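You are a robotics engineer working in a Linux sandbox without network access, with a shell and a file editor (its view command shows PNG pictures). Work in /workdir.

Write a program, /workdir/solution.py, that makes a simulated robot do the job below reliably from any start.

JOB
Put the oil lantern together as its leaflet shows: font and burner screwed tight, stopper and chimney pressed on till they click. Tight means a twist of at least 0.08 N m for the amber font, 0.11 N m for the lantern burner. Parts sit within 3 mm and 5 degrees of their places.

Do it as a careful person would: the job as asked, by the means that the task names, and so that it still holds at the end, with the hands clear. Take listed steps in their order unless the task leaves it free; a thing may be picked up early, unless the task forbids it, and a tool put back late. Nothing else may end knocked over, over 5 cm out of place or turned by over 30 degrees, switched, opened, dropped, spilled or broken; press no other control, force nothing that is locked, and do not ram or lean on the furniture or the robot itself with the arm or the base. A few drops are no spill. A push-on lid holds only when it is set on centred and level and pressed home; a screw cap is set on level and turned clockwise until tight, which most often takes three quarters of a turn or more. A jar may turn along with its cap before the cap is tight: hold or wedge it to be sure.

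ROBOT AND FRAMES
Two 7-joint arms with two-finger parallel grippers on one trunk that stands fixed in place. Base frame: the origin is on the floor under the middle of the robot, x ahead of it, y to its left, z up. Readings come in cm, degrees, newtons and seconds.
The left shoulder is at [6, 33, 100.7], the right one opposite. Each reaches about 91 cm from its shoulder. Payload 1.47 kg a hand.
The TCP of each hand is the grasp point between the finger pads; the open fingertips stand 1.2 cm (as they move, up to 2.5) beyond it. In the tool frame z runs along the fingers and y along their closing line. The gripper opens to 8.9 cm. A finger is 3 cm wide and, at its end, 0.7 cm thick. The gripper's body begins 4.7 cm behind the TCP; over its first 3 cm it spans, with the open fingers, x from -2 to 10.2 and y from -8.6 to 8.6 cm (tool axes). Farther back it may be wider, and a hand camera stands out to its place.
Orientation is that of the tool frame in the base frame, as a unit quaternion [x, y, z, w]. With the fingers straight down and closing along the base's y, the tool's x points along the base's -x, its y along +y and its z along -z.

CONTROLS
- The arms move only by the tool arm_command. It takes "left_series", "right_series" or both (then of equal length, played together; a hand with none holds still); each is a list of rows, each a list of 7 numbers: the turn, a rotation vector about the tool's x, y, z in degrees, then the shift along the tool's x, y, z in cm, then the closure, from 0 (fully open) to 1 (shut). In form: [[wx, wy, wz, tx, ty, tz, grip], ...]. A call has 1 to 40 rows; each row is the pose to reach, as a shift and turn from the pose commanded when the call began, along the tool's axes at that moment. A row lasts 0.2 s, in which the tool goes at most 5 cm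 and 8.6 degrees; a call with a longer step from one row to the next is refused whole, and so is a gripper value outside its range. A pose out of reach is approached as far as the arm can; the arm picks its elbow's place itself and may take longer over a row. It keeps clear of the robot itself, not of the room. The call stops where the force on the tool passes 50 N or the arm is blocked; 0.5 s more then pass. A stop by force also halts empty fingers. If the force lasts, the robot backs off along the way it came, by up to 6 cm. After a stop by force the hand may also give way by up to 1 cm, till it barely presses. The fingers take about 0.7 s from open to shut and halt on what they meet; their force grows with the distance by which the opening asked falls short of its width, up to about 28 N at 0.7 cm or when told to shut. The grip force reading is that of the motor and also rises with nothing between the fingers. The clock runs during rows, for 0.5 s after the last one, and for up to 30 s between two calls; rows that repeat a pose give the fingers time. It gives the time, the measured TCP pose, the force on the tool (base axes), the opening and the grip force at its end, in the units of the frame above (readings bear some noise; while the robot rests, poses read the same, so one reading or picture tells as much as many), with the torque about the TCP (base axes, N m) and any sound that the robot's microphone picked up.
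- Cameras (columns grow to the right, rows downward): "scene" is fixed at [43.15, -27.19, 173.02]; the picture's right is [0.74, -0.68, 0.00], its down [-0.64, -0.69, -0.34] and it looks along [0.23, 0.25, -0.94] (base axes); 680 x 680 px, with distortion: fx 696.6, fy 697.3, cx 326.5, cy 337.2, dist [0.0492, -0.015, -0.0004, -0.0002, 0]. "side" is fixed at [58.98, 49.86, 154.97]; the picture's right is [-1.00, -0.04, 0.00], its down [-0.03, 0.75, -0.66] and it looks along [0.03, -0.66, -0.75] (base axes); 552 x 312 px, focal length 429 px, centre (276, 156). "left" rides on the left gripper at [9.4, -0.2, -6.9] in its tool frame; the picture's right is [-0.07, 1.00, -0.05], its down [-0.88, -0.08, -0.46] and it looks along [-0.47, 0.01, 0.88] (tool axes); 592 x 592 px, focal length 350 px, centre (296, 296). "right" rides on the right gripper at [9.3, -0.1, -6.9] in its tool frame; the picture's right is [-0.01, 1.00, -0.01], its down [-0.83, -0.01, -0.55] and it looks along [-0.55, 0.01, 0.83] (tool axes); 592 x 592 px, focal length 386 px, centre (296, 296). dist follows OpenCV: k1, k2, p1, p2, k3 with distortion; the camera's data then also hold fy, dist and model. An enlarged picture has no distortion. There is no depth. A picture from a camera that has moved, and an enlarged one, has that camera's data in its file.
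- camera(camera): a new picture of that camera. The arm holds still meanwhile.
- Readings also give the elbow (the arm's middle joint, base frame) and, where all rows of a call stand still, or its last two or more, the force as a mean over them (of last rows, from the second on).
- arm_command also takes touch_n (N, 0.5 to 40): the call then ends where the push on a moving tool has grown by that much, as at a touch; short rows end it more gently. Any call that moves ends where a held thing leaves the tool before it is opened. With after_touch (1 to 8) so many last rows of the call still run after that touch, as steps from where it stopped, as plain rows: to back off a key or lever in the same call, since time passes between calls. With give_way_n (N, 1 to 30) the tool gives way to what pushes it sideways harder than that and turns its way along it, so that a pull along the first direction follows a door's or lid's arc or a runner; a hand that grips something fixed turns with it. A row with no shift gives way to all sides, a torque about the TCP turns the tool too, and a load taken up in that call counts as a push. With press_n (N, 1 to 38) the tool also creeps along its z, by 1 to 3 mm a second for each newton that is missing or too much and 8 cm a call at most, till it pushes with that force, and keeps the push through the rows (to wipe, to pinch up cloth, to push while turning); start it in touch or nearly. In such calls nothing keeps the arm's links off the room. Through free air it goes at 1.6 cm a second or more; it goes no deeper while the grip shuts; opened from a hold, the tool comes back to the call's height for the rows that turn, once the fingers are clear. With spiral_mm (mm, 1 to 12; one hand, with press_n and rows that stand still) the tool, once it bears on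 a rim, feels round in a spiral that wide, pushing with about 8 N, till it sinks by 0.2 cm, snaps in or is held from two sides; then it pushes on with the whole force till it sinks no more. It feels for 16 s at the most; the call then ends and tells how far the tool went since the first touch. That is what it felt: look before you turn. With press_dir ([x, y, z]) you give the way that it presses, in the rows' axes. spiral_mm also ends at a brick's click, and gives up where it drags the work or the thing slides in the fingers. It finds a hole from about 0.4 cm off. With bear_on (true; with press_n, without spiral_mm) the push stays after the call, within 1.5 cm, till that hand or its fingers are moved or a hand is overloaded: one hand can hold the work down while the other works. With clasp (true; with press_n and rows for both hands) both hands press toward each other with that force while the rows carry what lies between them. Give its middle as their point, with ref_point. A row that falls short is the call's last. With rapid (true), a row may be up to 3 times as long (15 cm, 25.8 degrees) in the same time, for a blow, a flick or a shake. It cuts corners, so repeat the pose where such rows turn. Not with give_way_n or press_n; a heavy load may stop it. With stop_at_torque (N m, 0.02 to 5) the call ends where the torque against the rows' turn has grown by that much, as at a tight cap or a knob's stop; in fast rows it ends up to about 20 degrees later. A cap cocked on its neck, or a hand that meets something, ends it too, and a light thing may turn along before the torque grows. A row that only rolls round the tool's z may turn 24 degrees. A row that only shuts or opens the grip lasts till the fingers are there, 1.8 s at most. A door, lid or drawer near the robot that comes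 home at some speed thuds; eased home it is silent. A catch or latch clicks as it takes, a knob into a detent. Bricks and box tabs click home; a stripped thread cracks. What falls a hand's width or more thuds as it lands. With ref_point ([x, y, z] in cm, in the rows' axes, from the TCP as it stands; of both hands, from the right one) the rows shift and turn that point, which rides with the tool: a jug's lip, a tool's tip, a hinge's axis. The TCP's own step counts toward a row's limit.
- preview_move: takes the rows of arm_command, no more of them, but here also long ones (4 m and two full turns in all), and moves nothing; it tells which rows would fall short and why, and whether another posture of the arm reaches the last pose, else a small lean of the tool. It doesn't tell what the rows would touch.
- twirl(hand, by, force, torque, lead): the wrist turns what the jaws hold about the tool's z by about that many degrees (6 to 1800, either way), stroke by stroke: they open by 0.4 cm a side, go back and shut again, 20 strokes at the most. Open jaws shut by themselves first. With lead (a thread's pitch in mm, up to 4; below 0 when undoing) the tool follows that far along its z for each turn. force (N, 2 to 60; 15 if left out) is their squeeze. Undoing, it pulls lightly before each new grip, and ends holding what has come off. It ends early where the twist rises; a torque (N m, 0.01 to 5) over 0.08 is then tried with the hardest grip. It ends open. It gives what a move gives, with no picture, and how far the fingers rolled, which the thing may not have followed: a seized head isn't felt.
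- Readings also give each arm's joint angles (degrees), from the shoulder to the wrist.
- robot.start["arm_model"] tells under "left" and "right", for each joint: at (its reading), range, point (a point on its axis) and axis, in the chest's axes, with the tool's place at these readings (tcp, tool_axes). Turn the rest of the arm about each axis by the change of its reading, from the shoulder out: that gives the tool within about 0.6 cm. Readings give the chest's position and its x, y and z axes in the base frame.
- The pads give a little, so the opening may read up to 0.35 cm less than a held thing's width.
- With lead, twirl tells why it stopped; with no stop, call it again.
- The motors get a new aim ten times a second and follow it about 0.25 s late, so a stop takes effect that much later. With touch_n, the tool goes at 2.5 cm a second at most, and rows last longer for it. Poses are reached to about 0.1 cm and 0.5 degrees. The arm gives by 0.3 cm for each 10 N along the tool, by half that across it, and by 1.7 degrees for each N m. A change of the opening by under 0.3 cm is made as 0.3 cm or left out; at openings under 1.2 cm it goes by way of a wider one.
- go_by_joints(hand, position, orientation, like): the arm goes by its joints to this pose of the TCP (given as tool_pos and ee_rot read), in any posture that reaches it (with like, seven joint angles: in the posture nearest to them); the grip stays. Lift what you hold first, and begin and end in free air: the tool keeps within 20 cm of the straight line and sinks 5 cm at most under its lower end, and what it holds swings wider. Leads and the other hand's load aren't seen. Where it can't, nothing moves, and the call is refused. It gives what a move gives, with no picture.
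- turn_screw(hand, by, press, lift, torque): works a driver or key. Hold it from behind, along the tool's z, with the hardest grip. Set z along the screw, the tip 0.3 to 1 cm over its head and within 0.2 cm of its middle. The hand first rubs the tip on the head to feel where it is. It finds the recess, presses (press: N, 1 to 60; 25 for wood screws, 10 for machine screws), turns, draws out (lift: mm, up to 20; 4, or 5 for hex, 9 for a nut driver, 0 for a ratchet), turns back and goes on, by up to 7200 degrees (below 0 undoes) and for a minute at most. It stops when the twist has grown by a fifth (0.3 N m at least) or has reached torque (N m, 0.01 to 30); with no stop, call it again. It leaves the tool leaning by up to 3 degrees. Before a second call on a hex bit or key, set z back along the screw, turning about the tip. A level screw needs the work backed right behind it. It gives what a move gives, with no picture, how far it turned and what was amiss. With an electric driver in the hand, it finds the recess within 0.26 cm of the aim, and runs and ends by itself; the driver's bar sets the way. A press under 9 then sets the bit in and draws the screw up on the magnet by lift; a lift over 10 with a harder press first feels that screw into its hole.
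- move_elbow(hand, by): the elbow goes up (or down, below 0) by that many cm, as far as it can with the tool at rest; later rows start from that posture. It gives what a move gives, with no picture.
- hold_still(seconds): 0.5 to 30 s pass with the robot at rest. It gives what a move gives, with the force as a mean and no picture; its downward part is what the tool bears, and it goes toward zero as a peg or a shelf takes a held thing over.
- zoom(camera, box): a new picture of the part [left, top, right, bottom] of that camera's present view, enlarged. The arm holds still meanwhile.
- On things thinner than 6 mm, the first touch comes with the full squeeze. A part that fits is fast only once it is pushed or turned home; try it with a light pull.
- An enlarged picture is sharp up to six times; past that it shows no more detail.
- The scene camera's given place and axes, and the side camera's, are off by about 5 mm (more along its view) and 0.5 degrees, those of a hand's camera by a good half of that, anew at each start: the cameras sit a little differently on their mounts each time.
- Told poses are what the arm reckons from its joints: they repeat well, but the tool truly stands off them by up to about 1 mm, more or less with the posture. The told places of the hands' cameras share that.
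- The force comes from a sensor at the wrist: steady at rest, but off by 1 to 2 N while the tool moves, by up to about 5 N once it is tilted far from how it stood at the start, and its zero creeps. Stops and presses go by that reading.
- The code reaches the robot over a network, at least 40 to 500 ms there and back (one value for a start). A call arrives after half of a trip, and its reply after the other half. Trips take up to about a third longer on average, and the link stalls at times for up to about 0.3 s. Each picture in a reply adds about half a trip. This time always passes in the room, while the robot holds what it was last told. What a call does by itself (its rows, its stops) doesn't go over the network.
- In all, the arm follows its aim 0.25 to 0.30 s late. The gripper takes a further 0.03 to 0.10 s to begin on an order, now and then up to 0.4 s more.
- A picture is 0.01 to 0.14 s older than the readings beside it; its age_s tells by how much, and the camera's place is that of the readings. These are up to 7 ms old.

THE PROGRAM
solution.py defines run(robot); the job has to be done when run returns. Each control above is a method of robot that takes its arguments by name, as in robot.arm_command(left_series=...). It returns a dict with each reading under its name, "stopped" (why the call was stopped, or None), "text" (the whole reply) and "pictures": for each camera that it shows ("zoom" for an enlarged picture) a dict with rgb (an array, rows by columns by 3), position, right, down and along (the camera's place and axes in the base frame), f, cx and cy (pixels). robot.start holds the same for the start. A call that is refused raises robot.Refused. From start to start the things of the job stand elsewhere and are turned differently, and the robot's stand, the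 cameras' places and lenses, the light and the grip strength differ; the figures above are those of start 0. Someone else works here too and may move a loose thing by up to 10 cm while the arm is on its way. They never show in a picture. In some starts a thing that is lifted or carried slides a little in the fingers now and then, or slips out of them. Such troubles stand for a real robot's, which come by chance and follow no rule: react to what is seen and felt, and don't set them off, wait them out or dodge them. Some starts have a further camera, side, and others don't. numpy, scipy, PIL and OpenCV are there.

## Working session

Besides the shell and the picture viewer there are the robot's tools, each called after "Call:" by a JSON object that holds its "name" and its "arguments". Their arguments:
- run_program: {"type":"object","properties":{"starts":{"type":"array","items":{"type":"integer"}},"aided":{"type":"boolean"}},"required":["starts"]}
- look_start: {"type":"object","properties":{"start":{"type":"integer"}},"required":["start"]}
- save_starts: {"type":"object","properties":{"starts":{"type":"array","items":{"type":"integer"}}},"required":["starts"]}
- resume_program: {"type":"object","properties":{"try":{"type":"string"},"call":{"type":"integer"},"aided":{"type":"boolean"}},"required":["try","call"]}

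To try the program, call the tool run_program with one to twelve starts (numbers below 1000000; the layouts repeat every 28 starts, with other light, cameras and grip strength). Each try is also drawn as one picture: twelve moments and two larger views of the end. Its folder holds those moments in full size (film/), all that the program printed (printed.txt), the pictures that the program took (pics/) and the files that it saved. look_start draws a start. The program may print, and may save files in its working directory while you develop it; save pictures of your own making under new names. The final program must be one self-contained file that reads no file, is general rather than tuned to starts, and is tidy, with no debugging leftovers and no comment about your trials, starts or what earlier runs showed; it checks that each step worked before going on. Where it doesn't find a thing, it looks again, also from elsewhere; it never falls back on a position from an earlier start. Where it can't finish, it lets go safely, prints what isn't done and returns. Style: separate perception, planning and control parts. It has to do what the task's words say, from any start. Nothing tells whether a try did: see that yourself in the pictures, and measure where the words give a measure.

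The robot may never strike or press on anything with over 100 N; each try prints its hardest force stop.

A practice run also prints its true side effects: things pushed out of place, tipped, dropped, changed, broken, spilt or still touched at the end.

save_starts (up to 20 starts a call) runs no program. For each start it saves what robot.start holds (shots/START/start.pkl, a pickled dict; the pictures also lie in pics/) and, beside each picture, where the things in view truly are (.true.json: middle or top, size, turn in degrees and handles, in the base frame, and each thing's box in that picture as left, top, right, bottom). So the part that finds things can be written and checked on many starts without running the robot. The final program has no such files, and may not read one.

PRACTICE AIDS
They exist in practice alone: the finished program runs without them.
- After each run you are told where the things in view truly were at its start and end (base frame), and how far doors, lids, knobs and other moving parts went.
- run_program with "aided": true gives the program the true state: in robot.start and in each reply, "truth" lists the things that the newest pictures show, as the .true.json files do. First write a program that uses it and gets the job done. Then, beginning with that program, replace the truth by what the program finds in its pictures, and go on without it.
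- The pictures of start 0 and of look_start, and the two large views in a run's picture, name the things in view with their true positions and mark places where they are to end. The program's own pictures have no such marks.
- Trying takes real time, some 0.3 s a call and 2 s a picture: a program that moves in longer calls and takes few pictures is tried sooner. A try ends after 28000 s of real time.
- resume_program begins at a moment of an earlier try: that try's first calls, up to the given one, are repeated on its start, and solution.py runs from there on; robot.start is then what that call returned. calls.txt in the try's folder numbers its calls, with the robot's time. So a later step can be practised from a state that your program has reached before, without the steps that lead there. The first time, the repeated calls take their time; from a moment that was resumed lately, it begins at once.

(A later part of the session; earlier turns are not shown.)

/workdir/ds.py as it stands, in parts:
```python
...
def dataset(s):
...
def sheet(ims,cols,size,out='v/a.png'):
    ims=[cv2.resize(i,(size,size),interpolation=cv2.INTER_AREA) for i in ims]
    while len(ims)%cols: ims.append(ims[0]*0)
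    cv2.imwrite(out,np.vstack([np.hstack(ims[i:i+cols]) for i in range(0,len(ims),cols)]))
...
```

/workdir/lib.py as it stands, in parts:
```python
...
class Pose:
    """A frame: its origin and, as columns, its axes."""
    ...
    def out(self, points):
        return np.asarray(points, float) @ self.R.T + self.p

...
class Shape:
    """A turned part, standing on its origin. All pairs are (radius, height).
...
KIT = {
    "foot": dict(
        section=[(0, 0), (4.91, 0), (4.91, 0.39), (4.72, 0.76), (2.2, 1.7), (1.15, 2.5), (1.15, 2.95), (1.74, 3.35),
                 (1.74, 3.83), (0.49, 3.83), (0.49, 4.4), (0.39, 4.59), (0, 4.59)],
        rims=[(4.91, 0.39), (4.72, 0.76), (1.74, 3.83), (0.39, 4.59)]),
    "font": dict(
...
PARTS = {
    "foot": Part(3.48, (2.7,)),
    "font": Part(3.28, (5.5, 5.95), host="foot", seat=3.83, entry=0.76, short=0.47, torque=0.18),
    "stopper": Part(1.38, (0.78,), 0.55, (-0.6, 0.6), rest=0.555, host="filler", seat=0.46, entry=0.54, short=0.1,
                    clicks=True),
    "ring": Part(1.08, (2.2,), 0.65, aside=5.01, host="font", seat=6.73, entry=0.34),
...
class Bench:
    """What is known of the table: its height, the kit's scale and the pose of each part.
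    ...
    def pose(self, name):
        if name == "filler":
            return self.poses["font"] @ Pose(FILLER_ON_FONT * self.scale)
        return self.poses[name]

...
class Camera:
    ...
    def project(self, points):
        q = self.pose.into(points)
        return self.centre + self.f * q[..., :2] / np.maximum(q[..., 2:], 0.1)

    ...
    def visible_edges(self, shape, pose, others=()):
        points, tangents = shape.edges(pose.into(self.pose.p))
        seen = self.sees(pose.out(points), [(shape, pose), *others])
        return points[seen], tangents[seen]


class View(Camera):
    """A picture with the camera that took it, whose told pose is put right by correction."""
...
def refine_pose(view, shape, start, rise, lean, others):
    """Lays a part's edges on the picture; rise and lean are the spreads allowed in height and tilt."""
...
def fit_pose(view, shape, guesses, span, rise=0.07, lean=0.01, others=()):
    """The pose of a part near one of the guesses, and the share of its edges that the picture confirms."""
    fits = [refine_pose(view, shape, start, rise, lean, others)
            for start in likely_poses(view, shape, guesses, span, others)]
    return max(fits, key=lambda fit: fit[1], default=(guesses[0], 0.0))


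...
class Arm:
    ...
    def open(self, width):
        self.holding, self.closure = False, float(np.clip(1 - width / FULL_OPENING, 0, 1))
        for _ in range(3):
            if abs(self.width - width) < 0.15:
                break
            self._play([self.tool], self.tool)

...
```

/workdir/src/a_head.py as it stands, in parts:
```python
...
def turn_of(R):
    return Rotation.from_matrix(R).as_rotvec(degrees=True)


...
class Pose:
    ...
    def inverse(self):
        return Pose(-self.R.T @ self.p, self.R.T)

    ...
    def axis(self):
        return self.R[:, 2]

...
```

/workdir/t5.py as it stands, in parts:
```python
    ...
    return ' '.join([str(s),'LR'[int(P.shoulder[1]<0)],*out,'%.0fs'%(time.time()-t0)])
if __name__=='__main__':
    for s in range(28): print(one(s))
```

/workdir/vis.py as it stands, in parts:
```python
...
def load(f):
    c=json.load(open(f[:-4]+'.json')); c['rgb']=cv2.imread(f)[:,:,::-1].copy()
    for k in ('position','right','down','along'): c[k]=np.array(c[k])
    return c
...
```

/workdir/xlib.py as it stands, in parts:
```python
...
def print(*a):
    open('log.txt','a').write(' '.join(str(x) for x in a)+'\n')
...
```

```bash
cd /workdir && cat > fv.py <<'E'
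"""fv.py run:idx ... -> draws the logged fits; importable: loadfit(run,idx)"""
import sys,glob,pickle,zlib,functools
from lib import *
from ds import sheet
@functools.lru_cache(None)
def fits(run): return pickle.load(open(glob.glob(f'runs/{run}')[0]+'/fits.pkl','rb'))
@functools.lru_cache(None)
def crcs(run): return {zlib.crc32(cv2.imread(f)[:,:,::-1].tobytes()):f for f in glob.glob(f'runs/{run}/pics/*.png')}
@functools.lru_cache(None)
def shp(n,k): return Shape(k,**KIT[n])
def loadfit(run,i):
    f=dict(fits(run)[i]); R=f['cam'][1]
    pic=dict(rgb=cv2.imread(crcs(run)[f['crc']])[:,:,::-1].copy(),position=f['cam'][0],right=R[:,0],down=R[:,1],along=R[:,2],f=f['f'],cx=f['c'][0]+.5,cy=f['c'][1]+.5)
    f['view']=View(pic,Pose(np.zeros(3)),f['hand'] and (Pose(*f['hand'][0]),f['hand'][1])); k=round(f['scale'],4)
    f['shape']=shp(f['name'],k); f['guesses']=[Pose(*g) for g in f['guesses']]; f['others']=[(shp(n,k),Pose(*p)) for n,p in f['others']]; f['pose']=Pose(*f['pose']); return f
def draw(f,pose=None,text=''):
    v=f['view']; im=v.rgb[:,:,::-1].copy(); pose=pose or f['pose']
    for u in v.project(pose.out(v.visible_edges(f['shape'],pose,f['others'])[0])): cv2.circle(im,tuple(int(x) for x in np.round(u*16)),22,(255,0,255),-1,cv2.LINE_AA,4)
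    cv2.putText(im,text or '%s %s %.2f'%(f['by'],f['name'],f['share']),(5,28),0,.9,(0,255,0),2); return im
if __name__=='__main__':
    ims=[]
    for a in sys.argv[3:]:
        r,I=a.split(':'); r=r.replace('_','_start')
        ims+=[draw(loadfit(r,int(i))) for i in I.split(',')]
    sheet(ims,int(sys.argv[1]),int(sys.argv[2]))
E
grep -v "TRUE\|#" runs/016_start0/log.txt | cut -c1-170; grep -v "sight_ring\|confirm" runs/016_start19/log.txt | sed -n '22,400p' | cut -c1-150 | awk 'NR<150'
```

```text
> prepare
> calibrate
  fit[0] sight_ring ring share 0.81 [ 56.52 -11.57  73.9 ] d [-0.08  0.03 -0.1 ] lean 0.52
  fit[1] sight_ring ring share 0.80 [ 56.48 -11.69  74.  ] d [-0.12 -0.09 -0.  ] lean 0.60
  fit[2] sight_ring ring share 0.74 [ 56.28 -11.82  73.85] d [-0.32 -0.22 -0.15] lean 0.34
  fit[3] sight_ring ring share 0.84 [ 56.49 -11.45  74.07] d [-0.11  0.15  0.07] lean 0.64
  fit[4] sight_ring ring share 0.87 [ 56.24 -11.33  73.82] d [-0.36  0.27 -0.18] lean 0.50
  fit[5] sight_ring ring share 0.74 [ 56.05 -11.45  73.63] d [-0.55  0.15 -0.37] lean 0.38
  residuals [-0.   -0.12  0.04  0.01  0.05  0.06  0.03  0.    0.09  0.01  0.03  0.07 -0.03  0.02 -0.13 -0.02  0.03 -0.13]
  CAL right 1.0114 [ 56.29 -11.58  73.81] [ 0.02  0.14 -0.28] [-0.42  0.09 -0.2 ]
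  fit[6] sight_ring ring share 0.79 [ 57.22 -11.24  72.12] d [ 0.93  0.34 -1.68] lean 0.20
> survey
  fit[7] confirm ring share 0.78 [ 56.3  -11.57  73.8 ] d [ 0.1   0.03 -0.  ] lean 0.00
  fit[8] confirm shade share 0.85 [ 71.66 -25.79  73.79] d [ 0.06  0.01 -0.01] lean 0.00
  fit[9] confirm font share 0.81 [79.62  4.17 73.79] d [ 0.02 -0.03 -0.01] lean 0.00
  fit[10] find_filler filler share 0.77 [78.93  7.18 78.58] d [ 2.38  3.01 -0.01] lean 0.00
  fit[11] confirm foot share 0.77 [ 73.56 -10.56  73.76] d [ 0.16  0.04 -0.05] lean 0.00
  fit[12] confirm chimney share 1.00 [ 58.5  -28.66  73.81] d [ 0.1  -0.06  0.  ] lean 0.00
  fit[13] confirm burner share 0.86 [59.09  7.35 74.17] d [ 0.09  0.15 -0.06] lean 0.00
  fit[14] confirm wick share 0.97 [59.73  2.07 73.84] d [-0.03 -0.06  0.03] lean 0.00
  fit[15] confirm spreader share 0.92 [62.69 -1.13 73.8 ] d [-0.02  0.03 -0.  ] lean 0.00
  fit[16] confirm stopper share 0.70 [57.03 12.24 74.37] d [ 0.   -0.12  0.  ] lean 0.00
  fit[17] confirm stopper share 0.68 [57.12 12.46 73.81] d [ 0.01 -0.11  0.01] lean 0.00
  fit[18] confirm stopper share 0.17 [59.29  9.88 74.37] d [-0.26 -0.24  0.  ] lean 0.00
  fit[19] confirm stopper share 0.14 [59.57 10.14 73.8 ] d [-0.05 -0.19 -0.  ] lean 0.00
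> fit font
> move_lantern [ 68.56 -11.81  73.76]
> take foot
  plan foot cost 4.99 tilt 0 roll 1 1 slack 1.20 6.33 sweep 0
  fit[20] locate foot share 0.31 [ 72.82 -10.7   73.73] d [-0.74 -0.15 -0.03] lean 0.00
!! take Lost the foot is not where it was
END done [] cpu 10.27
    #12 29.60 prepare/calibrate 16 [62.46 -9.84 95.01] F [ 0.1 -0.   0.1] M 0.00 w 8.88 j7 -141 
    #14 36.10 prepare/calibrate 25 [ 44.07 -18.58  92.3 ] F [-0.  -0.4 -0.1] M 0.03 w 8.88 j7 -15 
    #16 40.80 prepare/calibrate 16 [ 61.72 -27.14  93.05] F [-0.2  0.  -0.2] M -0.02 w 8.88 j7 75 
    #18 45.50 prepare/calibrate 16 [ 63.81 -13.45  95.01] F [-0.4 -0.1 -0.2] M 0.00 w 8.88 j7 106 
  residuals [ 0.01  0.01  0.03 -0.   -0.01  0.04 -0.    0.02  0.    0.    0.   -0.01 -0.01 -0.01 -0.03 -0.   -0.   -0.03]
  CAL right 1.0269 [ 61.61 -11.95  73.25] [-0.13  0.11 -0.06] [-0.03  0.03 -0.14]
    #20 52.60 park/travel 28 [ 28.06 -41.9  108.42] F [-0.5 -0.  -0.1] M 0.01 w 8.88 j7 -21 
> survey
  fit[10] find_filler filler share 0.86 [72.09  3.24 78.08] d [ 0.05  0.16 -0.01] lean 0.00
> fit font
> move_lantern [ 70.94 -19.5   73.17]
> take foot
    #33 59.70 take/open 1 [ 28.06 -41.91 108.42] F [-0.6  0.  -0. ] M 0.01 w 5.19 j7 -21 
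  plan foot cost 5.34 tilt 5 roll -3 -1 slack 2.56 8.27 sweep 0
    #34 65.30 hover/travel 24 [ 76.06 -16.    81.77] F [-0.1  0.2  0.1] M 0.00 w 5.19 j7 7 
  fit[17] locate foot share 0.95 [ 75.92 -15.83  73.24] d [-0.01 -0.08  0.07] lean 0.00
  plan foot cost 5.34 tilt 5 roll -3 -1 slack 2.59 8.27 sweep 0
> reach_down [ 75.88 -15.84  78.55]
    #36 66.90 reach_down/travel 3 [ 75.82 -15.86  80.84] F [-0.2 -0.   0. ] M 0.00 w 5.19 j7 7 
    #37 68.20 reach_down/settle 3 [ 75.92 -15.87  80.75] F [-0.3 -0.   0.2] M 0.00 w 5.19 j7 8 
    #38 69.50 reach_down/settle 3 [ 75.82 -15.77  80.85] F [-0.5  0.  -0.1] M 0.00 w 5.19 j7 7 
    #39 70.80 reach_down/settle 3 [ 75.93 -15.85  80.73] F [-0.5 -0.1  0.1] M 0.00 w 5.19 j7 8 
    #40 72.00 reach_down/settle 3 [ 75.93 -15.87  80.83] F [-0.3  0.   0.2] M 0.00 w 5.19 j7 7 
    #41 74.50 reach_down/lower 8 [ 75.86 -15.84  78.55] F [-0.2  0.1 -0.1] M 0.00 w 5.19 j7 8 
    #42 75.80 reach_down/settle 3 [ 75.86 -15.85  78.55] F [-0.2  0.1 -0.2] M 0.00 w 5.19 j7 8 
    #43 77.00 reach_down/settle 3 [ 75.93 -15.88  78.55] F [-0.3 -0.   0.2] M 0.00 w 5.19 j7 8 
    #44 78.30 reach_down/settle 3 [ 75.8  -15.79  78.54] F [-0.5  0.2  0.1] M -0.01 w 5.19 j7 7 
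    #45 79.60 reach_down/settle 3 [ 75.94 -15.86  78.52] F [-0.1 -0.   0.3] M 0.01 w 5.19 j7 8 
    #46 81.30 take/shut 3 [ 75.94 -15.82  78.53] F [-0.2  0.6  0. ] M 0.05 w 3.51 j7 8 
      TRUE lantern foot [76.0, -15.8, 76.4] tilt 0 z [74.0, 78.9]
    #47 83.60 move_lantern/shift 8 [ 75.99 -15.87  79.42] F [-0.4  0.1 -6.2] M 0.00 w 3.51 j7 8 
      TRUE lantern foot [70.9, -19.4, 76.1] tilt 0 z [73.7, 78.5]
    #48 86.20 move_lantern/travel 10 [ 70.9  -19.5   79.08] F [-0.1  0.2 -6.2] M 0.00 w 3.51 j7 16 
      TRUE lantern foot [71.0, -19.4, 75.5] tilt 0 z [73.2, 77.9]
    #49 88.40 move_lantern/lower 15 [ 70.95 -19.53  78.55] F [-0.1  0.6 -5.1] M -0.01 w 3.51 j7 16 stopped in row 8 (right hand): the force on the too
    #50 89.60 lower/wait  [ 70.85 -19.53  78.55] F [-0.1  0.4 -5.4] M 0.00 w 3.51 j7 16 
    #51 90.90 press/shift 3 [ 70.87 -19.51  78.55] F [-1.2 -1.4 -2.2] M 0.03 w 3.51 j7 16 
    #52 92.20 press/shift 3 [ 70.91 -19.52  78.53] F [-0.4 -0.9  0.2] M 0.05 w 3.51 j7 16 
    #53 94.50 let_go/open 1 [ 70.86 -19.51  78.54] F [-0.2  0.1 -1.1] M 0.00 w 5.16 j7 16 
    #54 97.00 let_go/shift 9 [ 70.87 -19.52  81.68] F [-0.2  0.  -0.2] M 0.00 w 5.16 j7 15 
> set_on font
> take font
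    #55 97.90 take/open 1 [ 70.86 -19.52  81.66] F [-0.2  0.1 -0.2] M -0.01 w 5.16 j7 15 
    #56 98.80 take/open 1 [ 70.87 -19.52  81.66] F [-0.2  0.1 -0.1] M 0.00 w 5.16 j7 15 
    #57 99.70 take/open 1 [ 70.87 -19.52  81.67] F [-0.2  0.2 -0.1] M 0.00 w 5.16 j7 15 
  plan font cost 24.96 tilt 20 roll 0 78 slack 2.61 6.86 sweep 160
    #58 103.10 hover/travel 13 [75.1   2.94 84.6 ] F [-0.2  0.3 -0.1] M -0.02 w 5.16 j7 11 
  fit[18] locate font share 0.91 [75.32  3.   73.24] d [ 0.16 -0.07  0.01] lean 0.00
  fit[19] find_filler filler share 0.94 [72.16  3.16 78.1 ] d [-0.04  0.16 -0.  ] lean 0.00
  plan font cost 24.94 tilt 20 roll 0 78 slack 2.51 6.86 sweep 160
> reach_down [75.14  2.91 81.64]
    #60 105.00 reach_down/travel 3 [75.1   2.91 83.6 ] F [-0.   0.2 -0.3] M -0.01 w 5.16 j7 12 
    #61 106.30 reach_down/settle 3 [75.22  2.89 83.6 ] F [-0.1  0.1 -0.2] M 0.00 w 5.16 j7 12 
    #62 107.60 reach_down/settle 3 [75.12  2.87 83.6 ] F [-0.6  0.1 -0.2] M -0.02 w 5.16 j7 12 
    #63 109.60 reach_down/lower 7 [75.11  2.89 81.59] F [-0.3  0.4 -0.1] M -0.03 w 5.16 j7 12 
    #64 110.90 reach_down/settle 3 [75.12  2.97 81.69] F [-0.4  0.1 -0.1] M -0.01 w 5.16 j7 12 
    #65 112.20 reach_down/settle 3 [75.14  2.88 81.68] F [-0.6  0.2 -0.2] M -0.02 w 5.16 j7 12 
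    #66 113.50 reach_down/settle 3 [75.15  2.87 81.61] F [-0.6  0.1 -0.2] M 0.00 w 5.16 j7 12 
    #67 114.80 reach_down/settle 3 [75.11  2.97 81.59] F [-0.4  0.1 -0.1] M -0.04 w 5.16 j7 12 
    #68 116.40 take/shut 3 [75.13  2.93 81.65] F [ 0.  -0.4  0.1] M -0.03 w 3.33 j7 12 
      TRUE amber font [75.3, 3.1, 78.8] tilt 0 z [75.1, 82.5]
    #69 119.10 set_on/shift 10 [75.14  2.94 83.61] F [-0.1  0.3 -2.2] M -0.03 w 3.33 j7 11 
      TRUE amber font [70.7, -26.4, 86.9] tilt 0 z [83.3, 90.6]
    #70 124.50 set_on/travel 23 [ 70.74 -26.76  91.75] F [-0.2  0.2 -2.3] M -0.03 w 3.33 j7 103 
  fit[20] held font share 0.94 [ 70.75 -26.47  83.34] d [-0.04  0.09 -0.05] lean 0.26
  HELD font [ 0.06 -0.04  0.08] [-0.16  0.27 -0.06]
  fit[21] locate foot share 0.86 [ 70.84 -19.5   73.24] d [-0.06  0.03 -0.  ] lean 0.00
> insert font [ 70.84 -19.75  85.58]
      TRUE amber font [70.9, -19.4, 82.2] tilt 0 z [78.5, 85.9]
    #73 128.00 insert/travel 11 [ 70.89 -19.69  87.04] F [-0.1  0.2 -2.5] M -0.03 w 3.33 j7 99 
      TRUE amber font [70.8, -19.5, 81.8] tilt 1 z [78.1, 85.5]
    #74 129.20 insert/settle 3 [ 70.81 -19.77  86.6 ] F [-0.1  0.3 -2.2] M -0.04 w 3.33 j7 99 
    #75 130.50 insert/settle 3 [ 70.83 -19.7   86.66] F [-0.3  0.2 -2.3] M -0.04 w 3.33 j7 99 
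    #76 131.80 insert/settle 3 [ 70.85 -19.79  86.73] F [-0.   0.2 -2.3] M -0.02 w 3.33 j7 99 
    #77 133.10 insert/settle 3 [ 70.86 -19.74  86.6 ] F [-0.2  0.2 -2.4] M -0.04 w 3.33 j7 98 
      TRUE amber font [70.8, -19.4, 81.3] tilt 0 z [77.6, 85.0]
    #78 135.40 insert/lower 13 [ 70.83 -19.74  86.1 ] F [-1.2 -0.3 -0.9] M -0.03 w 3.33 j7 99 stopped in row 8 (right hand): the force on the tool cha
    #79 136.60 lower/wait  [ 70.83 -19.73  86.11] F [-1.1 -0.3 -0.9] M -0.03 w 3.33 j7 99 
  INSERT font True left [-0.01  0.02  0.05] F [-1.07 -0.31 -0.93]
      TRUE lantern foot [71.0, -19.3, 75.6] tilt 0 z [73.2, 77.9]
      TRUE amber font [71.0, -19.3, 81.2] tilt 0 z [77.6, 84.9]
    #80 143.90 set_on/turn 32 [ 70.94 -19.2   86.04] F [2.1 1.8 4.5] M 0.06 w 3.33 j7 -72 
    #81 145.10 unload/shift 3 [ 70.96 -19.2   86.03] F [1.9 1.6 4. ] M 0.04 w 3.33 j7 -72 
    #82 146.40 unload/shift 3 [ 70.96 -19.2   86.03] F [2.  1.1 3.9] M 0.04 w 3.33 j7 -73 
    #83 147.70 unload/shift 3 [ 70.95 -19.2   86.04] F [2.1 1.  2.8] M 0.05 w 3.33 j7 -73 
    #84 149.00 unload/shift 3 [ 70.97 -19.2   86.03] F [0.5 0.7 3.4] M 0.03 w 3.33 j7 -72 
    #85 150.30 unload/shift 3 [ 70.97 -19.2   86.03] F [0.8 0.  4.7] M 0.03 w 3.33 j7 -72 
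    #86 152.30 let_go/open 1 [ 70.97 -19.2   86.04] F [-0.1 -0.3  1.9] M 0.05 w 5.01 j7 -72 
    #87 154.50 let_go/shift 8 [ 70.95 -19.2   88.91] F [-0.4 -0.4  2.3] M 0.06 w 5.01 j7 -72 
> screw font
  fit[22] locate font share 0.84 [ 71.03 -19.38  77.61] d [-0.05  0.07 -0.01] lean 0.16
  fit[23] find_filler filler share 0.80 [ 71.57 -16.25  82.47] d [ 3.67  3.12 -0.01] lean 0.16
> reach_down [ 71.03 -19.37  86.26]
    #89 159.30 reach_down/travel 18 [ 70.99 -19.33  87.64] F [-0.2 -0.   2.1] M 0.00 w 5.01 j7 10 
    #90 161.40 reach_down/lower 6 [ 70.99 -19.38  86.3 ] F [-0.1 -0.   2.1] M 0.01 w 5.01 j7 10 
    #91 162.70 reach_down/settle 3 [ 71.   -19.38  86.28] F [-0.  -0.1  2.2] M 0.00 w 5.01 j7 10 
    #92 164.00 reach_down/settle 3 [ 71.08 -19.29  86.19] F [-0.1 -0.2  2.2] M 0.00 w 5.01 j7 10 
    #93 165.30 reach_down/settle 3 [ 70.99 -19.39  86.29] F [-0.2 -0.1  2.1] M 0.00 w 5.01 j7 10 
    #94 166.50 reach_down/settle 3 [ 71.  -19.4  86.3] F [-0.3 -0.2  2.1] M 0.00 w 5.01 j7 10 
      TRUE lantern foot [70.9, -19.1, 75.5] tilt 0 z [73.2, 77.9]
      TRUE amber font [70.9, -19.1, 80.9] tilt 0 z [77.2, 84.5]
    #95 218.80 screw/twirl  [ 70.99 -19.17  86.03] F [-0.2  0.1  0.1] M 0.00 w 4.95 j7 -73 fingers rolled: 800.0 strokes: 6
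    #96 221.10 let_go/shift 8 [ 71.02 -19.16  88.39] F [ 0.1  0.2 -0.2] M 0.00 w 4.95 j7 -74 
  fit[24] locate font share 0.93 [ 70.91 -19.22  77.33] d [-0.12  0.16 -0.01] lean 0.10
  fit[25] find_filler filler share 0.85 [ 74.02 -19.27  82.19] d [ 6.24 -0.05 -0.01] lean 0.10
> reach_down [ 70.91 -19.21  85.98]
    #98 225.70 reach_down/travel 17 [ 70.91 -19.24  87.4 ] F [-0.  -0.1 -0. ] M 0.00 w 4.95 j7 0 
    #99 227.00 reach_down/settle 3 [ 70.85 -19.24  87.28] F [-0.1  0.2  0.1] M 0.01 w 4.95 j7 0 
    #100 228.30 reach_down/settle 3 [ 70.88 -19.24  87.4 ] F [0.  0.2 0.2] M 0.00 w 4.95 j7 0 
    #101 229.60 reach_down/settle 3 [ 70.98 -19.17  87.37] F [-0.  0. -0.] M 0.00 w 4.95 j7 0 
    #102 230.90 reach_down/settle 3 [ 70.89 -19.27  87.35] F [ 0.1  0.2 -0. ] M 0.00 w 4.95 j7 0 
    #103 232.80 reach_down/lower 6 [ 70.88 -19.24  85.93] F [0.3 0.1 0. ] M 0.01 w 4.95 j7 0 
    #104 234.00 reach_down/settle 3 [ 70.89 -19.24  85.95] F [0.3 0.1 0. ] M 0.01 w 4.95 j7 0 
    #105 235.30 reach_down/settle 3 [ 70.97 -19.13  86.06] F [0.  0.2 0.2] M 0.00 w 4.95 j7 0 
    #106 236.60 reach_down/settle 3 [ 70.86 -19.26  85.95] F [ 0.1  0.2 -0.2] M 0.00 w 4.95 j7 0 
    #107 237.80 reach_down/settle 3 [ 70.99 -19.18  85.96] F [ 0.3  0.2 -0. ] M 0.00 w 4.95 j7 0 
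    #108 264.10 screw/twirl  [ 70.85 -19.05  85.85] F [-0.4  0.1 -0.2] M 0.00 w 5.07 j7 -11 fingers rolled: 249.0 strokes: 4 stopped: the twist at the
    #109 266.50 _run_code/screw 8 [ 70.85 -19.09  85.84] F [-0.4 -0.1  0.1] M 0.00 w 5.07 j7 0 
    #110 268.00 screw/shut 3 [ 70.84 -19.04  85.84] F [ 0.2  0.  -0. ] M -0.01 w 3.45 j7 0 
    #111 270.90 screw/turn 40 [ 70.87 -19.03  85.83] F [ 0.8  0.3 -0.3] M -0.10 w 3.45 j7 -7 stopped in row 8 (right hand): the torque grew by the amo
    #112 272.10 screw/wait  [ 70.87 -19.03  85.83] F [ 0.7  0.1 -0.2] M -0.12 w 3.45 j7 -7 
    #113 273.10 let_go/open 1 [ 70.87 -19.03  85.82] F [ 0.3 -0.2 -0.4] M 0.00 w 5.01 j7 -7 
    #114 275.40 let_go/shift 8 [ 70.9  -19.03  88.18] F [ 0.3 -0.  -0.1] M 0.00 w 5.01 j7 -7 
  fit[26] locate font share 0.93 [ 70.81 -19.06  77.21] d [-0.1   0.16  0.01] lean 0.18
  fit[27] find_filler filler share 0.95 [ 70.35 -15.96  82.07] d [ 2.65  3.1  -0.01] lean 0.18
> reach_down [ 70.83 -19.07  85.86]
    #116 278.00 reach_down/travel 7 [ 70.84 -19.09  87.19] F [ 0.1 -0.1  0.2] M 0.00 w 5.01 j7 -2 
    #117 279.90 reach_down/lower 6 [ 70.77 -19.09  85.88] F [ 0.1 -0.1 -0.1] M 0.00 w 5.01 j7 -2 
    #118 281.10 reach_down/settle 3 [ 70.88 -19.1   85.89] F [-0.  -0.1 -0. ] M 0.00 w 5.01 j7 -1 
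    #119 282.40 reach_down/settle 3 [ 70.86 -19.09  85.74] F [ 0.  -0.3 -0. ] M -0.01 w 5.01 j7 -2 
    #120 283.80 reach_down/settle 3 [ 70.81 -18.99  85.96] F [ 0.1  0.  -0.2] M 0.00 w 5.01 j7 -1 
    #121 285.10 reach_down/settle 3 [ 70.81 -19.11  85.88] F [ 0.1  0.  -0. ] M 0.00 w 5.01 j7 -1 
    #122 297.10 screw/twirl  [ 70.79 -19.08  85.85] F [0.  0.2 0.1] M 0.00 w 5.19 j7 -1 fingers rolled: 0.0 strokes: 2 stopped: the twist at the wrist
    #123 298.40 _run_code/screw 3 [ 70.79 -19.07  85.85] F [ 0.2  0.1 -0.1] M 0.00 w 5.19 j7 0 
    #124 300.10 screw/shut 3 [ 70.79 -19.09  85.85] F [-0.2 -0.4  0.1] M -0.01 w 3.45 j7 0 
    #125 301.50 screw/turn 40 [ 70.81 -19.07  85.85] F [ 0.9 -0.5 -0.1] M -0.08 w 3.45 j7 -2 stopped in row 3 (right hand): the torque grew by the amo
    #126 302.70 screw/wait  [ 70.81 -19.07  85.85] F [ 0.4 -0.5  0.1] M -0.09 w 3.45 j7 -2 
    #127 303.70 let_go/open 1 [ 70.8  -19.06  85.84] F [ 0.2 -0.4 -0. ] M 0.00 w 5.01 j7 -2 
    #128 306.00 let_go/shift 8 [ 70.82 -19.06  88.21] F [-0.1 -0.   0.1] M -0.01 w 5.01 j7 -2 
  fit[28] locate font share 0.93 [ 70.81 -19.08  77.21] d [ 0.01 -0.02  0.03] lean 0.18
  fit[29] find_filler filler share 0.92 [ 70.53 -15.96  82.07] d [ 2.83  3.12 -0.01] lean 0.18
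> reach_down [ 70.83 -19.07  85.86]
    #130 307.80 reach_down/travel 3 [ 70.88 -19.06  87.19] F [-0.1 -0.1  0.1] M 0.00 w 5.01 j7 -1 
    #131 309.10 reach_down/settle 3 [ 70.87 -19.07  87.19] F [-0.3 -0.1  0.1] M -0.01 w 5.01 j7 -1 
    #132 310.40 reach_down/settle 3 [ 70.76 -19.07  87.27] F [-0.2  0.   0.1] M -0.01 w 5.01 j7 -2 
    #133 311.70 reach_down/settle 3 [ 70.83 -19.05  87.18] F [-0.   0.2  0.1] M 0.00 w 5.01 j7 -1 
    #134 313.00 reach_down/settle 3 [ 70.87 -19.1   87.28] F [-0.2 -0.  -0. ] M -0.01 w 5.01 j7 -1 
    #135 314.90 reach_down/lower 6 [ 70.85 -19.1   85.88] F [-0.1 -0.  -0.1] M 0.00 w 5.01 j7 -1 
    #136 316.20 reach_down/settle 3 [ 70.84 -19.09  85.86] F [-0.   0.2  0.1] M 0.00 w 5.01 j7 -1 
```

```bash
cd /workdir && grep "screw/turn\|screw/wait" runs/016_start19/log.txt | cut -c1-110; sed -n '/> check font/,$p' runs/016_start19/log.txt | grep -v "settle\|reach_down\|take/open" | cut -c1-130; python3 fv.py 4 450 016_0:0,2,4,5 016_0:20,14 016_19:$(grep -o "fit\[[0-9]*\] held ring" runs/016_start19/log.txt | grep -o "[0-9]*" | paste -sd,)
```

```text
    #111 270.90 screw/turn 40 [ 70.87 -19.03  85.83] F [ 0.8  0.3 -0.3] M -0.10 w 3.45 j7 -7 stopped in row 8 
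    #112 272.10 screw/wait  [ 70.87 -19.03  85.83] F [ 0.7  0.1 -0.2] M -0.12 w 3.45 j7 -7 
    #125 301.50 screw/turn 40 [ 70.81 -19.07  85.85] F [ 0.9 -0.5 -0.1] M -0.08 w 3.45 j7 -2 stopped in row 3 
    #126 302.70 screw/wait  [ 70.81 -19.07  85.85] F [ 0.4 -0.5  0.1] M -0.09 w 3.45 j7 -2 
    #143 335.90 screw/turn 40 [ 70.82 -19.11  85.83] F [-0.5  1.4  0.5] M -0.11 w 3.39 j7 -1 stopped in row 3 
    #144 337.10 screw/wait  [ 70.82 -19.11  85.83] F [0.5 0.7 0.1] M 0.01 w 3.39 j7 -2 
    #158 367.20 screw/turn 40 [ 70.98 -19.05  85.87] F [-0.2  0.2  0.6] M -0.05 w 3.36 j7 -3 stopped in row 4 
    #159 368.40 screw/wait  [ 70.98 -19.05  85.87] F [0.  0.2 0.5] M -0.07 w 3.36 j7 -3 
    #172 397.20 screw/turn 40 [ 70.96 -19.01  85.9 ] F [ 0.7  0.1 -0.2] M -0.03 w 3.33 j7 -3 stopped in row 4 
    #173 398.30 screw/wait  [ 70.96 -19.01  85.9 ] F [0.2 0.4 0.1] M -0.04 w 3.33 j7 -3 
    #190 431.30 screw/turn 40 [ 70.91 -19.01  85.82] F [ 0.2 -0.7  0.3] M -0.15 w 3.21 j7 -2 stopped in row 4 
    #191 432.50 screw/wait  [ 70.91 -19.01  85.82] F [ 0.5  0.2 -0. ] M -0.12 w 3.21 j7 -2 
> check font
    #194 438.40 check/travel 9 [ 65.56 -20.16  94.16] F [ 0.1 -0.3 -0.1] M -0.01 w 4.95 j7 0 
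  fit[36] locate font share 0.82 [ 71.02 -19.02  77.17] d [ 0.11 -0.01 -0.02] lean 0.26
  fit[37] find_filler filler share 0.90 [ 71.67 -15.97  82.03] d [3.8  3.06 0.  ] lean 0.26
> fit stopper
> set_on stopper
> take stopper
  plan stopper cost 4.14 tilt 0 roll 16 53 slack 4.14 3.49 sweep 0
    #197 444.30 hover/travel 17 [55.04 14.36 83.02] F [ 0.1  0.  -0.1] M 0.00 w 2.55 j7 10 
  fit[38] locate stopper share 0.86 [55.17 14.03 73.81] d [ 0.29  0.16 -0.01] lean 0.00
  plan stopper cost 4.15 tilt 0 roll 16 53 slack 3.82 3.49 sweep 0
    #205 456.60 take/shut 3 [55.48 14.49 77.04] F [0. 0. 0.] M 0.00 w 1.41 j7 10 
      TRUE filler stopper [55.1, 14.1, 76.5] tilt 0 z [75.7, 77.3]
    #206 459.30 set_on/shift 10 [55.48 14.57 79.06] F [ 0.   0.4 -0.5] M -0.01 w 1.41 j7 10 
      TRUE filler stopper [71.6, -15.9, 86.6] tilt 0 z [85.8, 87.4]
    #207 465.30 set_on/travel 26 [ 71.86 -15.46  89.19] F [-0.   0.2 -0.6] M 0.00 w 1.41 j7 49 
  fit[39] held stopper share 0.72 [ 71.67 -15.95  85.96] d [ 0.06  0.01 -0.  ] lean 0.42
  HELD stopper [0.03 0.06 0.  ] [-0.35 -0.18  0.  ]
  fit[40] locate filler share 0.99 [ 71.65 -16.02  82.05] d [ 0.   -0.06  0.01] lean 0.00
> insert stopper [ 71.86 -15.54  85.75]
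      TRUE filler stopper [71.6, -16.0, 84.4] tilt 0 z [83.6, 85.3]
    #210 468.10 insert/travel 8 [ 71.85 -15.56  87.02] F [-0.   0.4 -0.3] M 0.00 w 1.41 j7 48 
      TRUE filler stopper [71.6, -16.0, 84.1] tilt 1 z [83.2, 84.9]
      TRUE filler stopper [71.6, -15.9, 83.8] tilt 0 z [83.0, 84.6]
    #215 475.20 insert/lower 15 [ 71.87 -15.48  86.35] F [0.5 0.9 0.6] M -0.01 w 1.41 j7 48 stopped in row 6 (right hand): the for
    #216 476.30 lower/wait  [ 71.83 -15.5   86.39] F [0.1 0.7 0.5] M -0.01 w 1.41 j7 48 
    #217 477.60 press/shift 3 [ 71.82 -15.45  86.41] F [0.2 0.8 2.5] M -0.01 w 1.41 j7 48 
    #218 478.90 press/shift 3 [ 71.84 -15.46  86.4 ] F [0.  1.4 3.4] M -0.01 w 1.41 j7 48 
    #219 480.20 press/shift 3 [ 71.86 -15.44  86.36] F [0.  0.9 3.3] M -0.01 w 1.41 j7 48 
      TRUE filler stopper [71.6, -15.9, 83.5] tilt 0 z [82.7, 84.3]
    #220 481.50 press/shift 3 [ 71.85 -15.41  86.04] F [1.4 1.1 1.4] M 0.00 w 1.41 j7 48 
    #221 482.80 press/shift 3 [ 71.86 -15.41  86.04] F [0.4 0.6 1.9] M 0.00 w 1.41 j7 48 
    #222 484.10 press/shift 3 [ 71.87 -15.41  86.04] F [0.1 0.3 3. ] M 0.00 w 1.41 j7 48 
  INSERT stopper True left [0.01 0.13 0.19] F [0.09 0.32 3.01]
    #223 485.40 press/shift 3 [ 71.85 -15.41  86.04] F [0.8 0.4 4.4] M 0.00 w 1.41 j7 48 
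    #224 486.60 press/shift 3 [ 71.9  -15.4   86.03] F [-0.8  0.   6. ] M -0.01 w 1.41 j7 48 
    #225 487.90 press/shift 3 [ 71.91 -15.39  86.05] F [-0.4  0.   8. ] M -0.01 w 1.41 j7 48 
    #226 489.30 press/shift 3 [ 71.92 -15.37  86.04] F [-1.2 -0.1  9.3] M -0.01 w 1.41 j7 48 
    #227 490.60 press/shift 3 [ 71.92 -15.37  86.04] F [-2.  -0.5 10.7] M -0.01 w 1.41 j7 48 
    #228 491.80 press/shift 3 [ 71.91 -15.37  86.04] F [-0.7 -0.3 11.3] M -0.01 w 1.41 j7 48 
    #229 493.10 press/shift 3 [ 71.91 -15.37  86.03] F [-1.3 -0.5 12.5] M -0.01 w 1.41 j7 48 
    #230 494.40 unload/shift 3 [ 71.89 -15.4   86.04] F [0.6 0.8 8.8] M 0.00 w 1.41 j7 48 
    #231 495.70 unload/shift 3 [ 71.84 -15.42  86.02] F [1.  0.3 6.6] M 0.00 w 1.41 j7 48 
    #232 497.00 unload/shift 3 [ 71.83 -15.41  86.02] F [1.3 0.5 4.4] M 0.00 w 1.41 j7 48 
    #233 498.30 unload/shift 3 [ 71.83 -15.41  86.02] F [1.2 0.4 4.5] M 0.00 w 1.41 j7 48 
    #234 499.60 unload/shift 3 [ 71.83 -15.42  86.03] F [2.1 0.6 3.1] M 0.01 w 1.41 j7 48 
    #235 500.60 let_go/open 1 [ 71.85 -15.43  85.82] F [0.4 0.2 0.6] M -0.01 w 2.49 j7 48 
    #236 502.90 let_go/shift 8 [ 71.85 -15.43  88.47] F [-0.   0.3 -0.1] M -0.01 w 2.49 j7 49 
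> press_home stopper
  fit[41] locate stopper share 0.86 [ 71.67 -15.92  82.8 ] d [ 0.02 -0.01  0.01] lean 0.41
    #238 504.50 press_home/open 1 [ 71.85 -15.44  88.45] F [-0.1  0.3 -0. ] M -0.01 w 0.00 j7 49 
    #239 508.00 press_home/travel 14 [ 72.25 -15.78  87.41] F [ 0.2  0.2 -0.1] M 0.00 w 0.00 j7 -4 
    #244 515.70 press_home/lower 12 [ 72.28 -15.78  86.75] F [-0.5  0.3  0.5] M 0.00 w 0.00 j7 -5 stopped in row 10 (right hand): 
    #245 517.10 lower/wait  [ 72.28 -15.78  86.75] F [-0.4  0.1  0.5] M 0.00 w 0.00 j7 -5 
    #246 518.40 press/shift 3 [ 72.32 -15.77  86.74] F [-0.7  0.   2.5] M 0.00 w 0.00 j7 -5 
    #247 519.60 press/shift 3 [ 72.33 -15.76  86.74] F [-0.6 -0.1  4.3] M 0.00 w 0.00 j7 -5 
    #248 520.90 press/shift 3 [ 72.32 -15.76  86.74] F [-0.2 -0.1  5.2] M 0.00 w 0.00 j7 -5 
    #249 522.20 press/shift 3 [ 72.32 -15.76  86.73] F [-1.2 -0.4  7.5] M 0.00 w 0.00 j7 -5 
    #250 523.40 press/shift 3 [ 72.33 -15.76  86.73] F [-1.7 -0.6  8.8] M 0.01 w 0.00 j7 -5 
    #251 524.80 press/shift 3 [ 72.32 -15.78  86.72] F [-3.  -0.9 11.3] M 0.01 w 0.00 j7 -5 
    #252 526.10 press/shift 3 [ 72.3  -15.78  86.72] F [-2.  -0.8 11.9] M 0.00 w 0.00 j7 -5 
    #253 527.40 press/shift 3 [ 72.29 -15.82  86.64] F [-3.1 -0.5 13.5] M 0.00 w 0.00 j7 -5 heard: snap
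    #254 528.70 unload/shift 3 [ 72.29 -15.82  86.64] F [ 0.3 -0.2  8.1] M -0.01 w 0.00 j7 -5 
    #255 530.00 unload/shift 3 [ 72.29 -15.81  86.65] F [1.7 0.2 5.5] M 0.00 w 0.00 j7 -5 
    #256 531.30 unload/shift 3 [ 72.24 -15.82  86.65] F [1.9 0.4 3.1] M 0.00 w 0.00 j7 -5 
    #257 532.50 unload/shift 3 [ 72.23 -15.79  86.65] F [1.1 0.4 2.5] M 0.00 w 0.00 j7 -5 
    #258 533.80 unload/shift 3 [ 72.18 -15.79  86.65] F [0.7 0.3 2.2] M 0.00 w 0.00 j7 -5 
    #259 535.90 press_home/shift 7 [ 72.15 -15.81  87.5 ] F [-0.2  0.1 -0.1] M 0.00 w 0.00 j7 -5 
    #260 537.20 let_go/open 1 [ 72.15 -15.81  87.5 ] F [-0.2  0.2 -0.1] M 0.00 w 2.49 j7 -5 
    #261 539.30 let_go/shift 7 [ 72.15 -15.82  88.48] F [-0.4  0.1  0.1] M -0.01 w 2.49 j7 -5 
> check stopper
  fit[42] locate stopper share 0.74 [ 71.74 -15.96  82.71] d [ 0.09 -0.04 -0.08] lean 0.33
> fit ring
> set_on ring
> take ring
  plan ring cost 0.89 tilt 0 roll 3 11 slack 13.47 5.80 sweep 0
    #263 542.80 hover/travel 12 [59.12 -7.47 81.04] F [-0.4  0.2  0. ] M -0.01 w 2.49 j7 0 
  fit[43] locate ring share 0.84 [ 61.66 -11.95  73.28] d [0.04 0.02 0.05] lean 0.00
  plan ring cost 0.89 tilt 0 roll 3 11 slack 13.42 5.80 sweep 0
      TRUE shade ring [61.6, -12.0, 75.1] tilt 0 z [73.2, 77.0]
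    #271 553.50 take/shut 3 [59.18 -7.46 78.  ] F [0.1 0.  0.1] M 0.02 w 1.11 j7 0 
      TRUE shade ring [61.6, -12.0, 77.1] tilt 0 z [75.1, 79.0]
    #272 556.10 set_on/shift 10 [59.18 -7.46 80.02] F [ 0.2 -0.3 -0.7] M 0.00 w 1.11 j7 0 
      TRUE lantern foot [71.9, -19.5, 76.9] tilt 17 z [72.8, 81.0]
      TRUE shade ring [70.9, -18.6, 86.2] tilt 3 z [83.9, 88.6]
      TRUE amber font [72.9, -20.6, 81.9] tilt 17 z [76.7, 87.2]
      TRUE filler stopper [74.3, -18.3, 84.9] tilt 17 z [83.9, 85.9]
    #273 560.10 set_on/travel 16 [ 68.56 -14.11  89.26] F [-3.2  4.2  4.5] M -0.05 w 1.11 j7 9 
  fit[44] held ring share 0.32 [ 71.   -18.67  84.56] d [-0.01 -0.06  0.02] lean 1.10
  fit[45] held ring share 0.39 [ 70.86 -18.9   84.06] d [-0.15 -0.29  0.12] lean 0.85
!! held Trouble the ring can't be made out in the hand
      TRUE lantern foot [70.5, -18.9, 75.5] tilt 0 z [73.2, 77.9]
      TRUE shade ring [27.2, -46.7, 103.7] tilt 20 z [99.1, 108.2]
      TRUE amber font [70.5, -18.9, 80.8] tilt 0 z [77.1, 84.4]
      TRUE filler stopper [70.9, -15.8, 83.4] tilt 0 z [82.5, 84.2]
    #275 568.60 park/travel 33 [ 27.99 -42.17 107.99] F [-0.2  0.  -0.8] M 0.00 w 1.11 j7 2 
END done ['font', 'stopper'] cpu 15.41
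```

View /workdir/v/a.png

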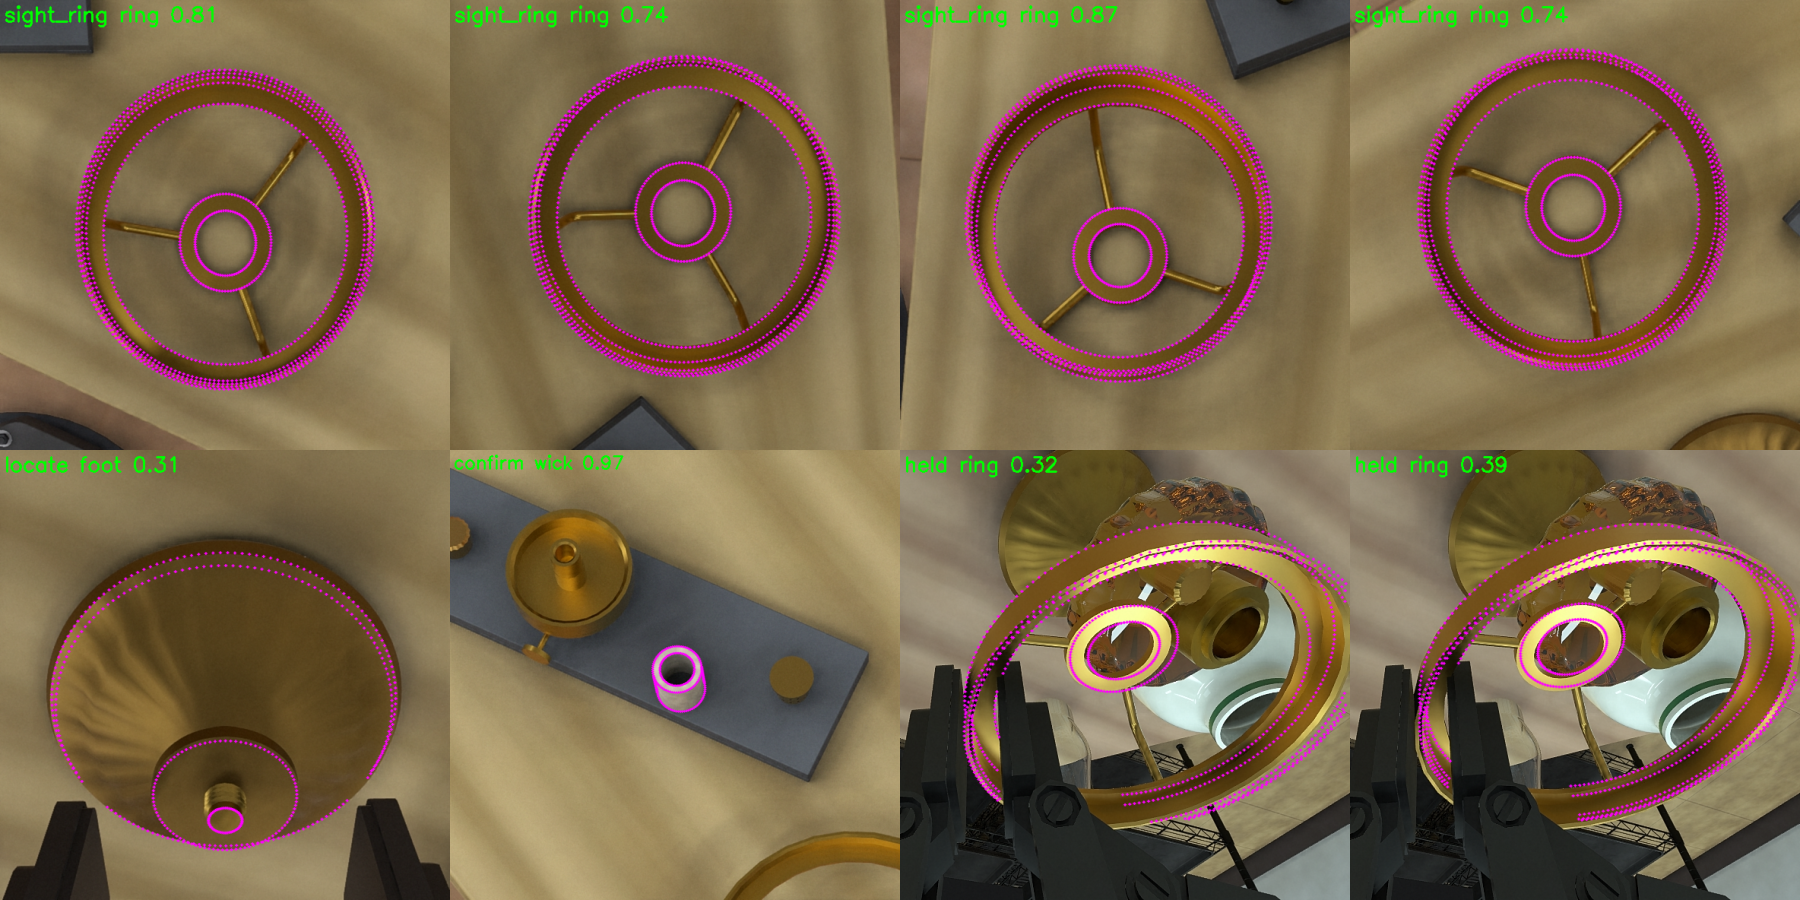

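```bash
cd /workdir && cat > t4.py <<'E'
from fv import *
from ds import dataset
CAL=pickle.load(open('cal1.pkl','rb')); c,k,zt=CAL[0]; print(c.p,turn_of(c.R),k,zt)
for i in range(6):
    f=loadfit('016_start0',i); v=f['view']; p,sh=refine_pose(v,f['shape'],f['pose'],2.,3.,()); seen=v.pose.inverse()@p; r=v.pose@c@Pose(seen.p*k,seen.R); print(r.p,np.degrees(r.axis[:2]),round(sh,2),v.hand[0].p)
for s in (0,11):
  M,_=dataset(s); c,k,zt=CAL[s]; B=Bench(k,zt)
  for m in M[3:]:
    if m['name'] in('ring','foot','burner'):
        v=View(m['pic'],c,(m['tool'],m['w'])); g=Pose(np.r_[m['true'].p[:2],zt+PARTS[m['name']].rest*k]); p,sh=fit_pose(v,B.shapes[m['name']],[g],.5,2.,3.); print(m['name'],p.p-g.p,np.degrees(p.axis[:2]),round(sh,2),np.round(m['joints']).astype(int))
E
python3 t4.py; grep "calibrate" runs/016_start0/log.txt | cut -c1-120; sed -n 1,8p runs/016_start0/calls.txt | cut -c1-200
```

```text
[ 0.058 -0.128  0.158] [-0.514 -0.146  0.028] 0.9972209532349616 73.82987351045263
[ 56.329 -11.642  73.783] [-0.003  0.042] 0.81 [ 48.9  -14.82  95.54]
[ 56.366 -11.551  73.823] [-0.347 -0.351] 0.8 [46.52 -0.75 93.06]
[ 56.349 -11.615  73.786] [-0.335 -0.119] 0.74 [57.33 -9.3  95.08]
[ 56.328 -11.495  73.868] [-0.063 -0.211] 0.84 [ 39.44 -18.82  92.24]
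[ 56.234 -11.504  73.645] [0.112 0.012] 0.87 [ 57.37 -26.55  93.07]
[ 56.244 -11.557  73.568] [-0.171  0.022] 0.75 [ 58.85 -12.73  95.06]
foot [0.121 0.209 0.018] [-0.131 -0.046] 0.94 [ 6 23 14 98 -8 45  5]
foot [0.122 0.196 0.03 ] [-0.21  -0.024] 0.91 [ 11  44  12  69 -10  60   5]
foot [ 0.146  0.18  -0.009] [-0.161  0.014] 0.87 [  5  61  27  39 -16  82 -82]
foot [0.115 0.178 0.01 ] [-0.25  -0.074] 0.84 [24 60 -6 38 -2 82 88]
burner [0.06  0.127 0.026] [-0.076 -0.082] 0.89 [ 21  14  18 110  -7  41   4]
burner [0.046 0.119 0.009] [-0.164 -0.022] 0.95 [ 27  43  15  69 -11  69   5]
burner [0.107 0.119 0.002] [-0.396  0.078] 0.9 [ 19  45  30  68 -22  72 -74]
burner [0.058 0.132 0.028] [-0.178 -0.277] 0.95 [36 42  1 68 -1 70 85]
burner [0.08  0.11  0.004] [-0.124 -0.01 ] 0.95 [ 27  47  15  74 -13  61   7]
ring [ 0.122  0.108 -0.009] [-0.172  0.008] 0.79 [  4  -8  19 136   4  37  -3]
ring [ 0.118  0.112 -0.005] [-0.196  0.02 ] 0.91 [  6  20  18 106  -8  55   5]
ring [ 0.132  0.072 -0.035] [-0.351  0.166] 0.87 [ -4  21  31 105 -12  58 -77]
ring [0.116 0.121 0.015] [-0.202 -0.179] 0.92 [ 17  18   6 106  -2  56  86]
foot [ 0.038  0.021 -0.028] [-0.045 -0.005] 0.94 [  9  29  15  89 -10  48   6]
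foot [-0.003  0.02  -0.015] [0.223 0.098] 0.9 [ 12  41  13  78 -12  48   6]
foot [ 0.013  0.022 -0.007] [-0.08  -0.087] 0.93 [  1  48  26  67 -10  57 -40]
foot [0.024 0.007 0.001] [ 0.174 -0.068] 0.9 [ 26  45   0  68 -12  58  50]
burner [-0.012  0.014  0.032] [-0.025  0.021] 0.89 [ 20  17  22 107  -9  43   6]
burner [-0.029  0.003  0.004] [ 0.021 -0.01 ] 0.95 [ 30  46  18  64 -14  72   7]
burner [-0.005 -0.003  0.014] [0.004 0.029] 0.91 [ 22  48  32  64 -24  74 -74]
burner [ 0.012 -0.013 -0.005] [-0.024 -0.034] 0.96 [38 46  4 62 -3 73 86]
burner [-0.002  0.004  0.004] [0.062 0.018] 0.96 [ 29  49  18  70 -16  62   8]
ring [-0.009  0.007  0.031] [-0.076  0.058] 0.82 [  4  -6  22 134   4  37  -3]
ring [-0.     0.019  0.039] [-0.049 -0.017] 0.94 [  7  22  22 102 -10  57   6]
ring [-0.038  0.025  0.029] [ 0.027 -0.011] 0.88 [ -5  24  37 102 -17  59 -74]
ring [-0.033  0.029  0.011] [-0.031  0.015] 0.93 [ 18  21  10 102  -4  58  87]
> calibrate
    #6 17.10 prepare/calibrate 16 [ 47.45 -15.44 102.28] F [0.  0.3 0.1] M 0.00 w 8.87 j7 8 
    #8 20.00 prepare/calibrate 8 [ 48.9  -14.82  95.54] F [0.2 0.2 0.2] M 0.01 w 8.87 j7 6 
    #10 24.60 prepare/calibrate 16 [46.52 -0.75 93.06] F [ 0.4 -0.2  0.1] M -0.01 w 8.87 j7 -125 
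    #12 29.10 prepare/calibrate 16 [57.33 -9.3  95.08] F [0.  0.3 0. ] M 0.01 w 8.87 j7 -147 
    #14 35.50 prepare/calibrate 25 [ 39.44 -18.82  92.24] F [-0.   0.3  0.3] M -0.01 w 8.87 j7 1 
    #16 40.00 prepare/calibrate 16 [ 57.37 -26.55  93.07] F [0.  0.3 0.1] M 0.01 w 8.87 j7 84 
    #18 44.60 prepare/calibrate 16 [ 58.85 -12.73  95.06] F [0.3 0.1 0. ] M 0.01 w 8.87 j7 107 
1 2.0 s arm_command
2 5.5 s go_by_joints
3 7.5 s arm_command
4 10.9 s go_by_joints
5 11.0 s camera
6 17.1 s arm_command
7 17.2 s camera
8 20.0 s arm_command
```

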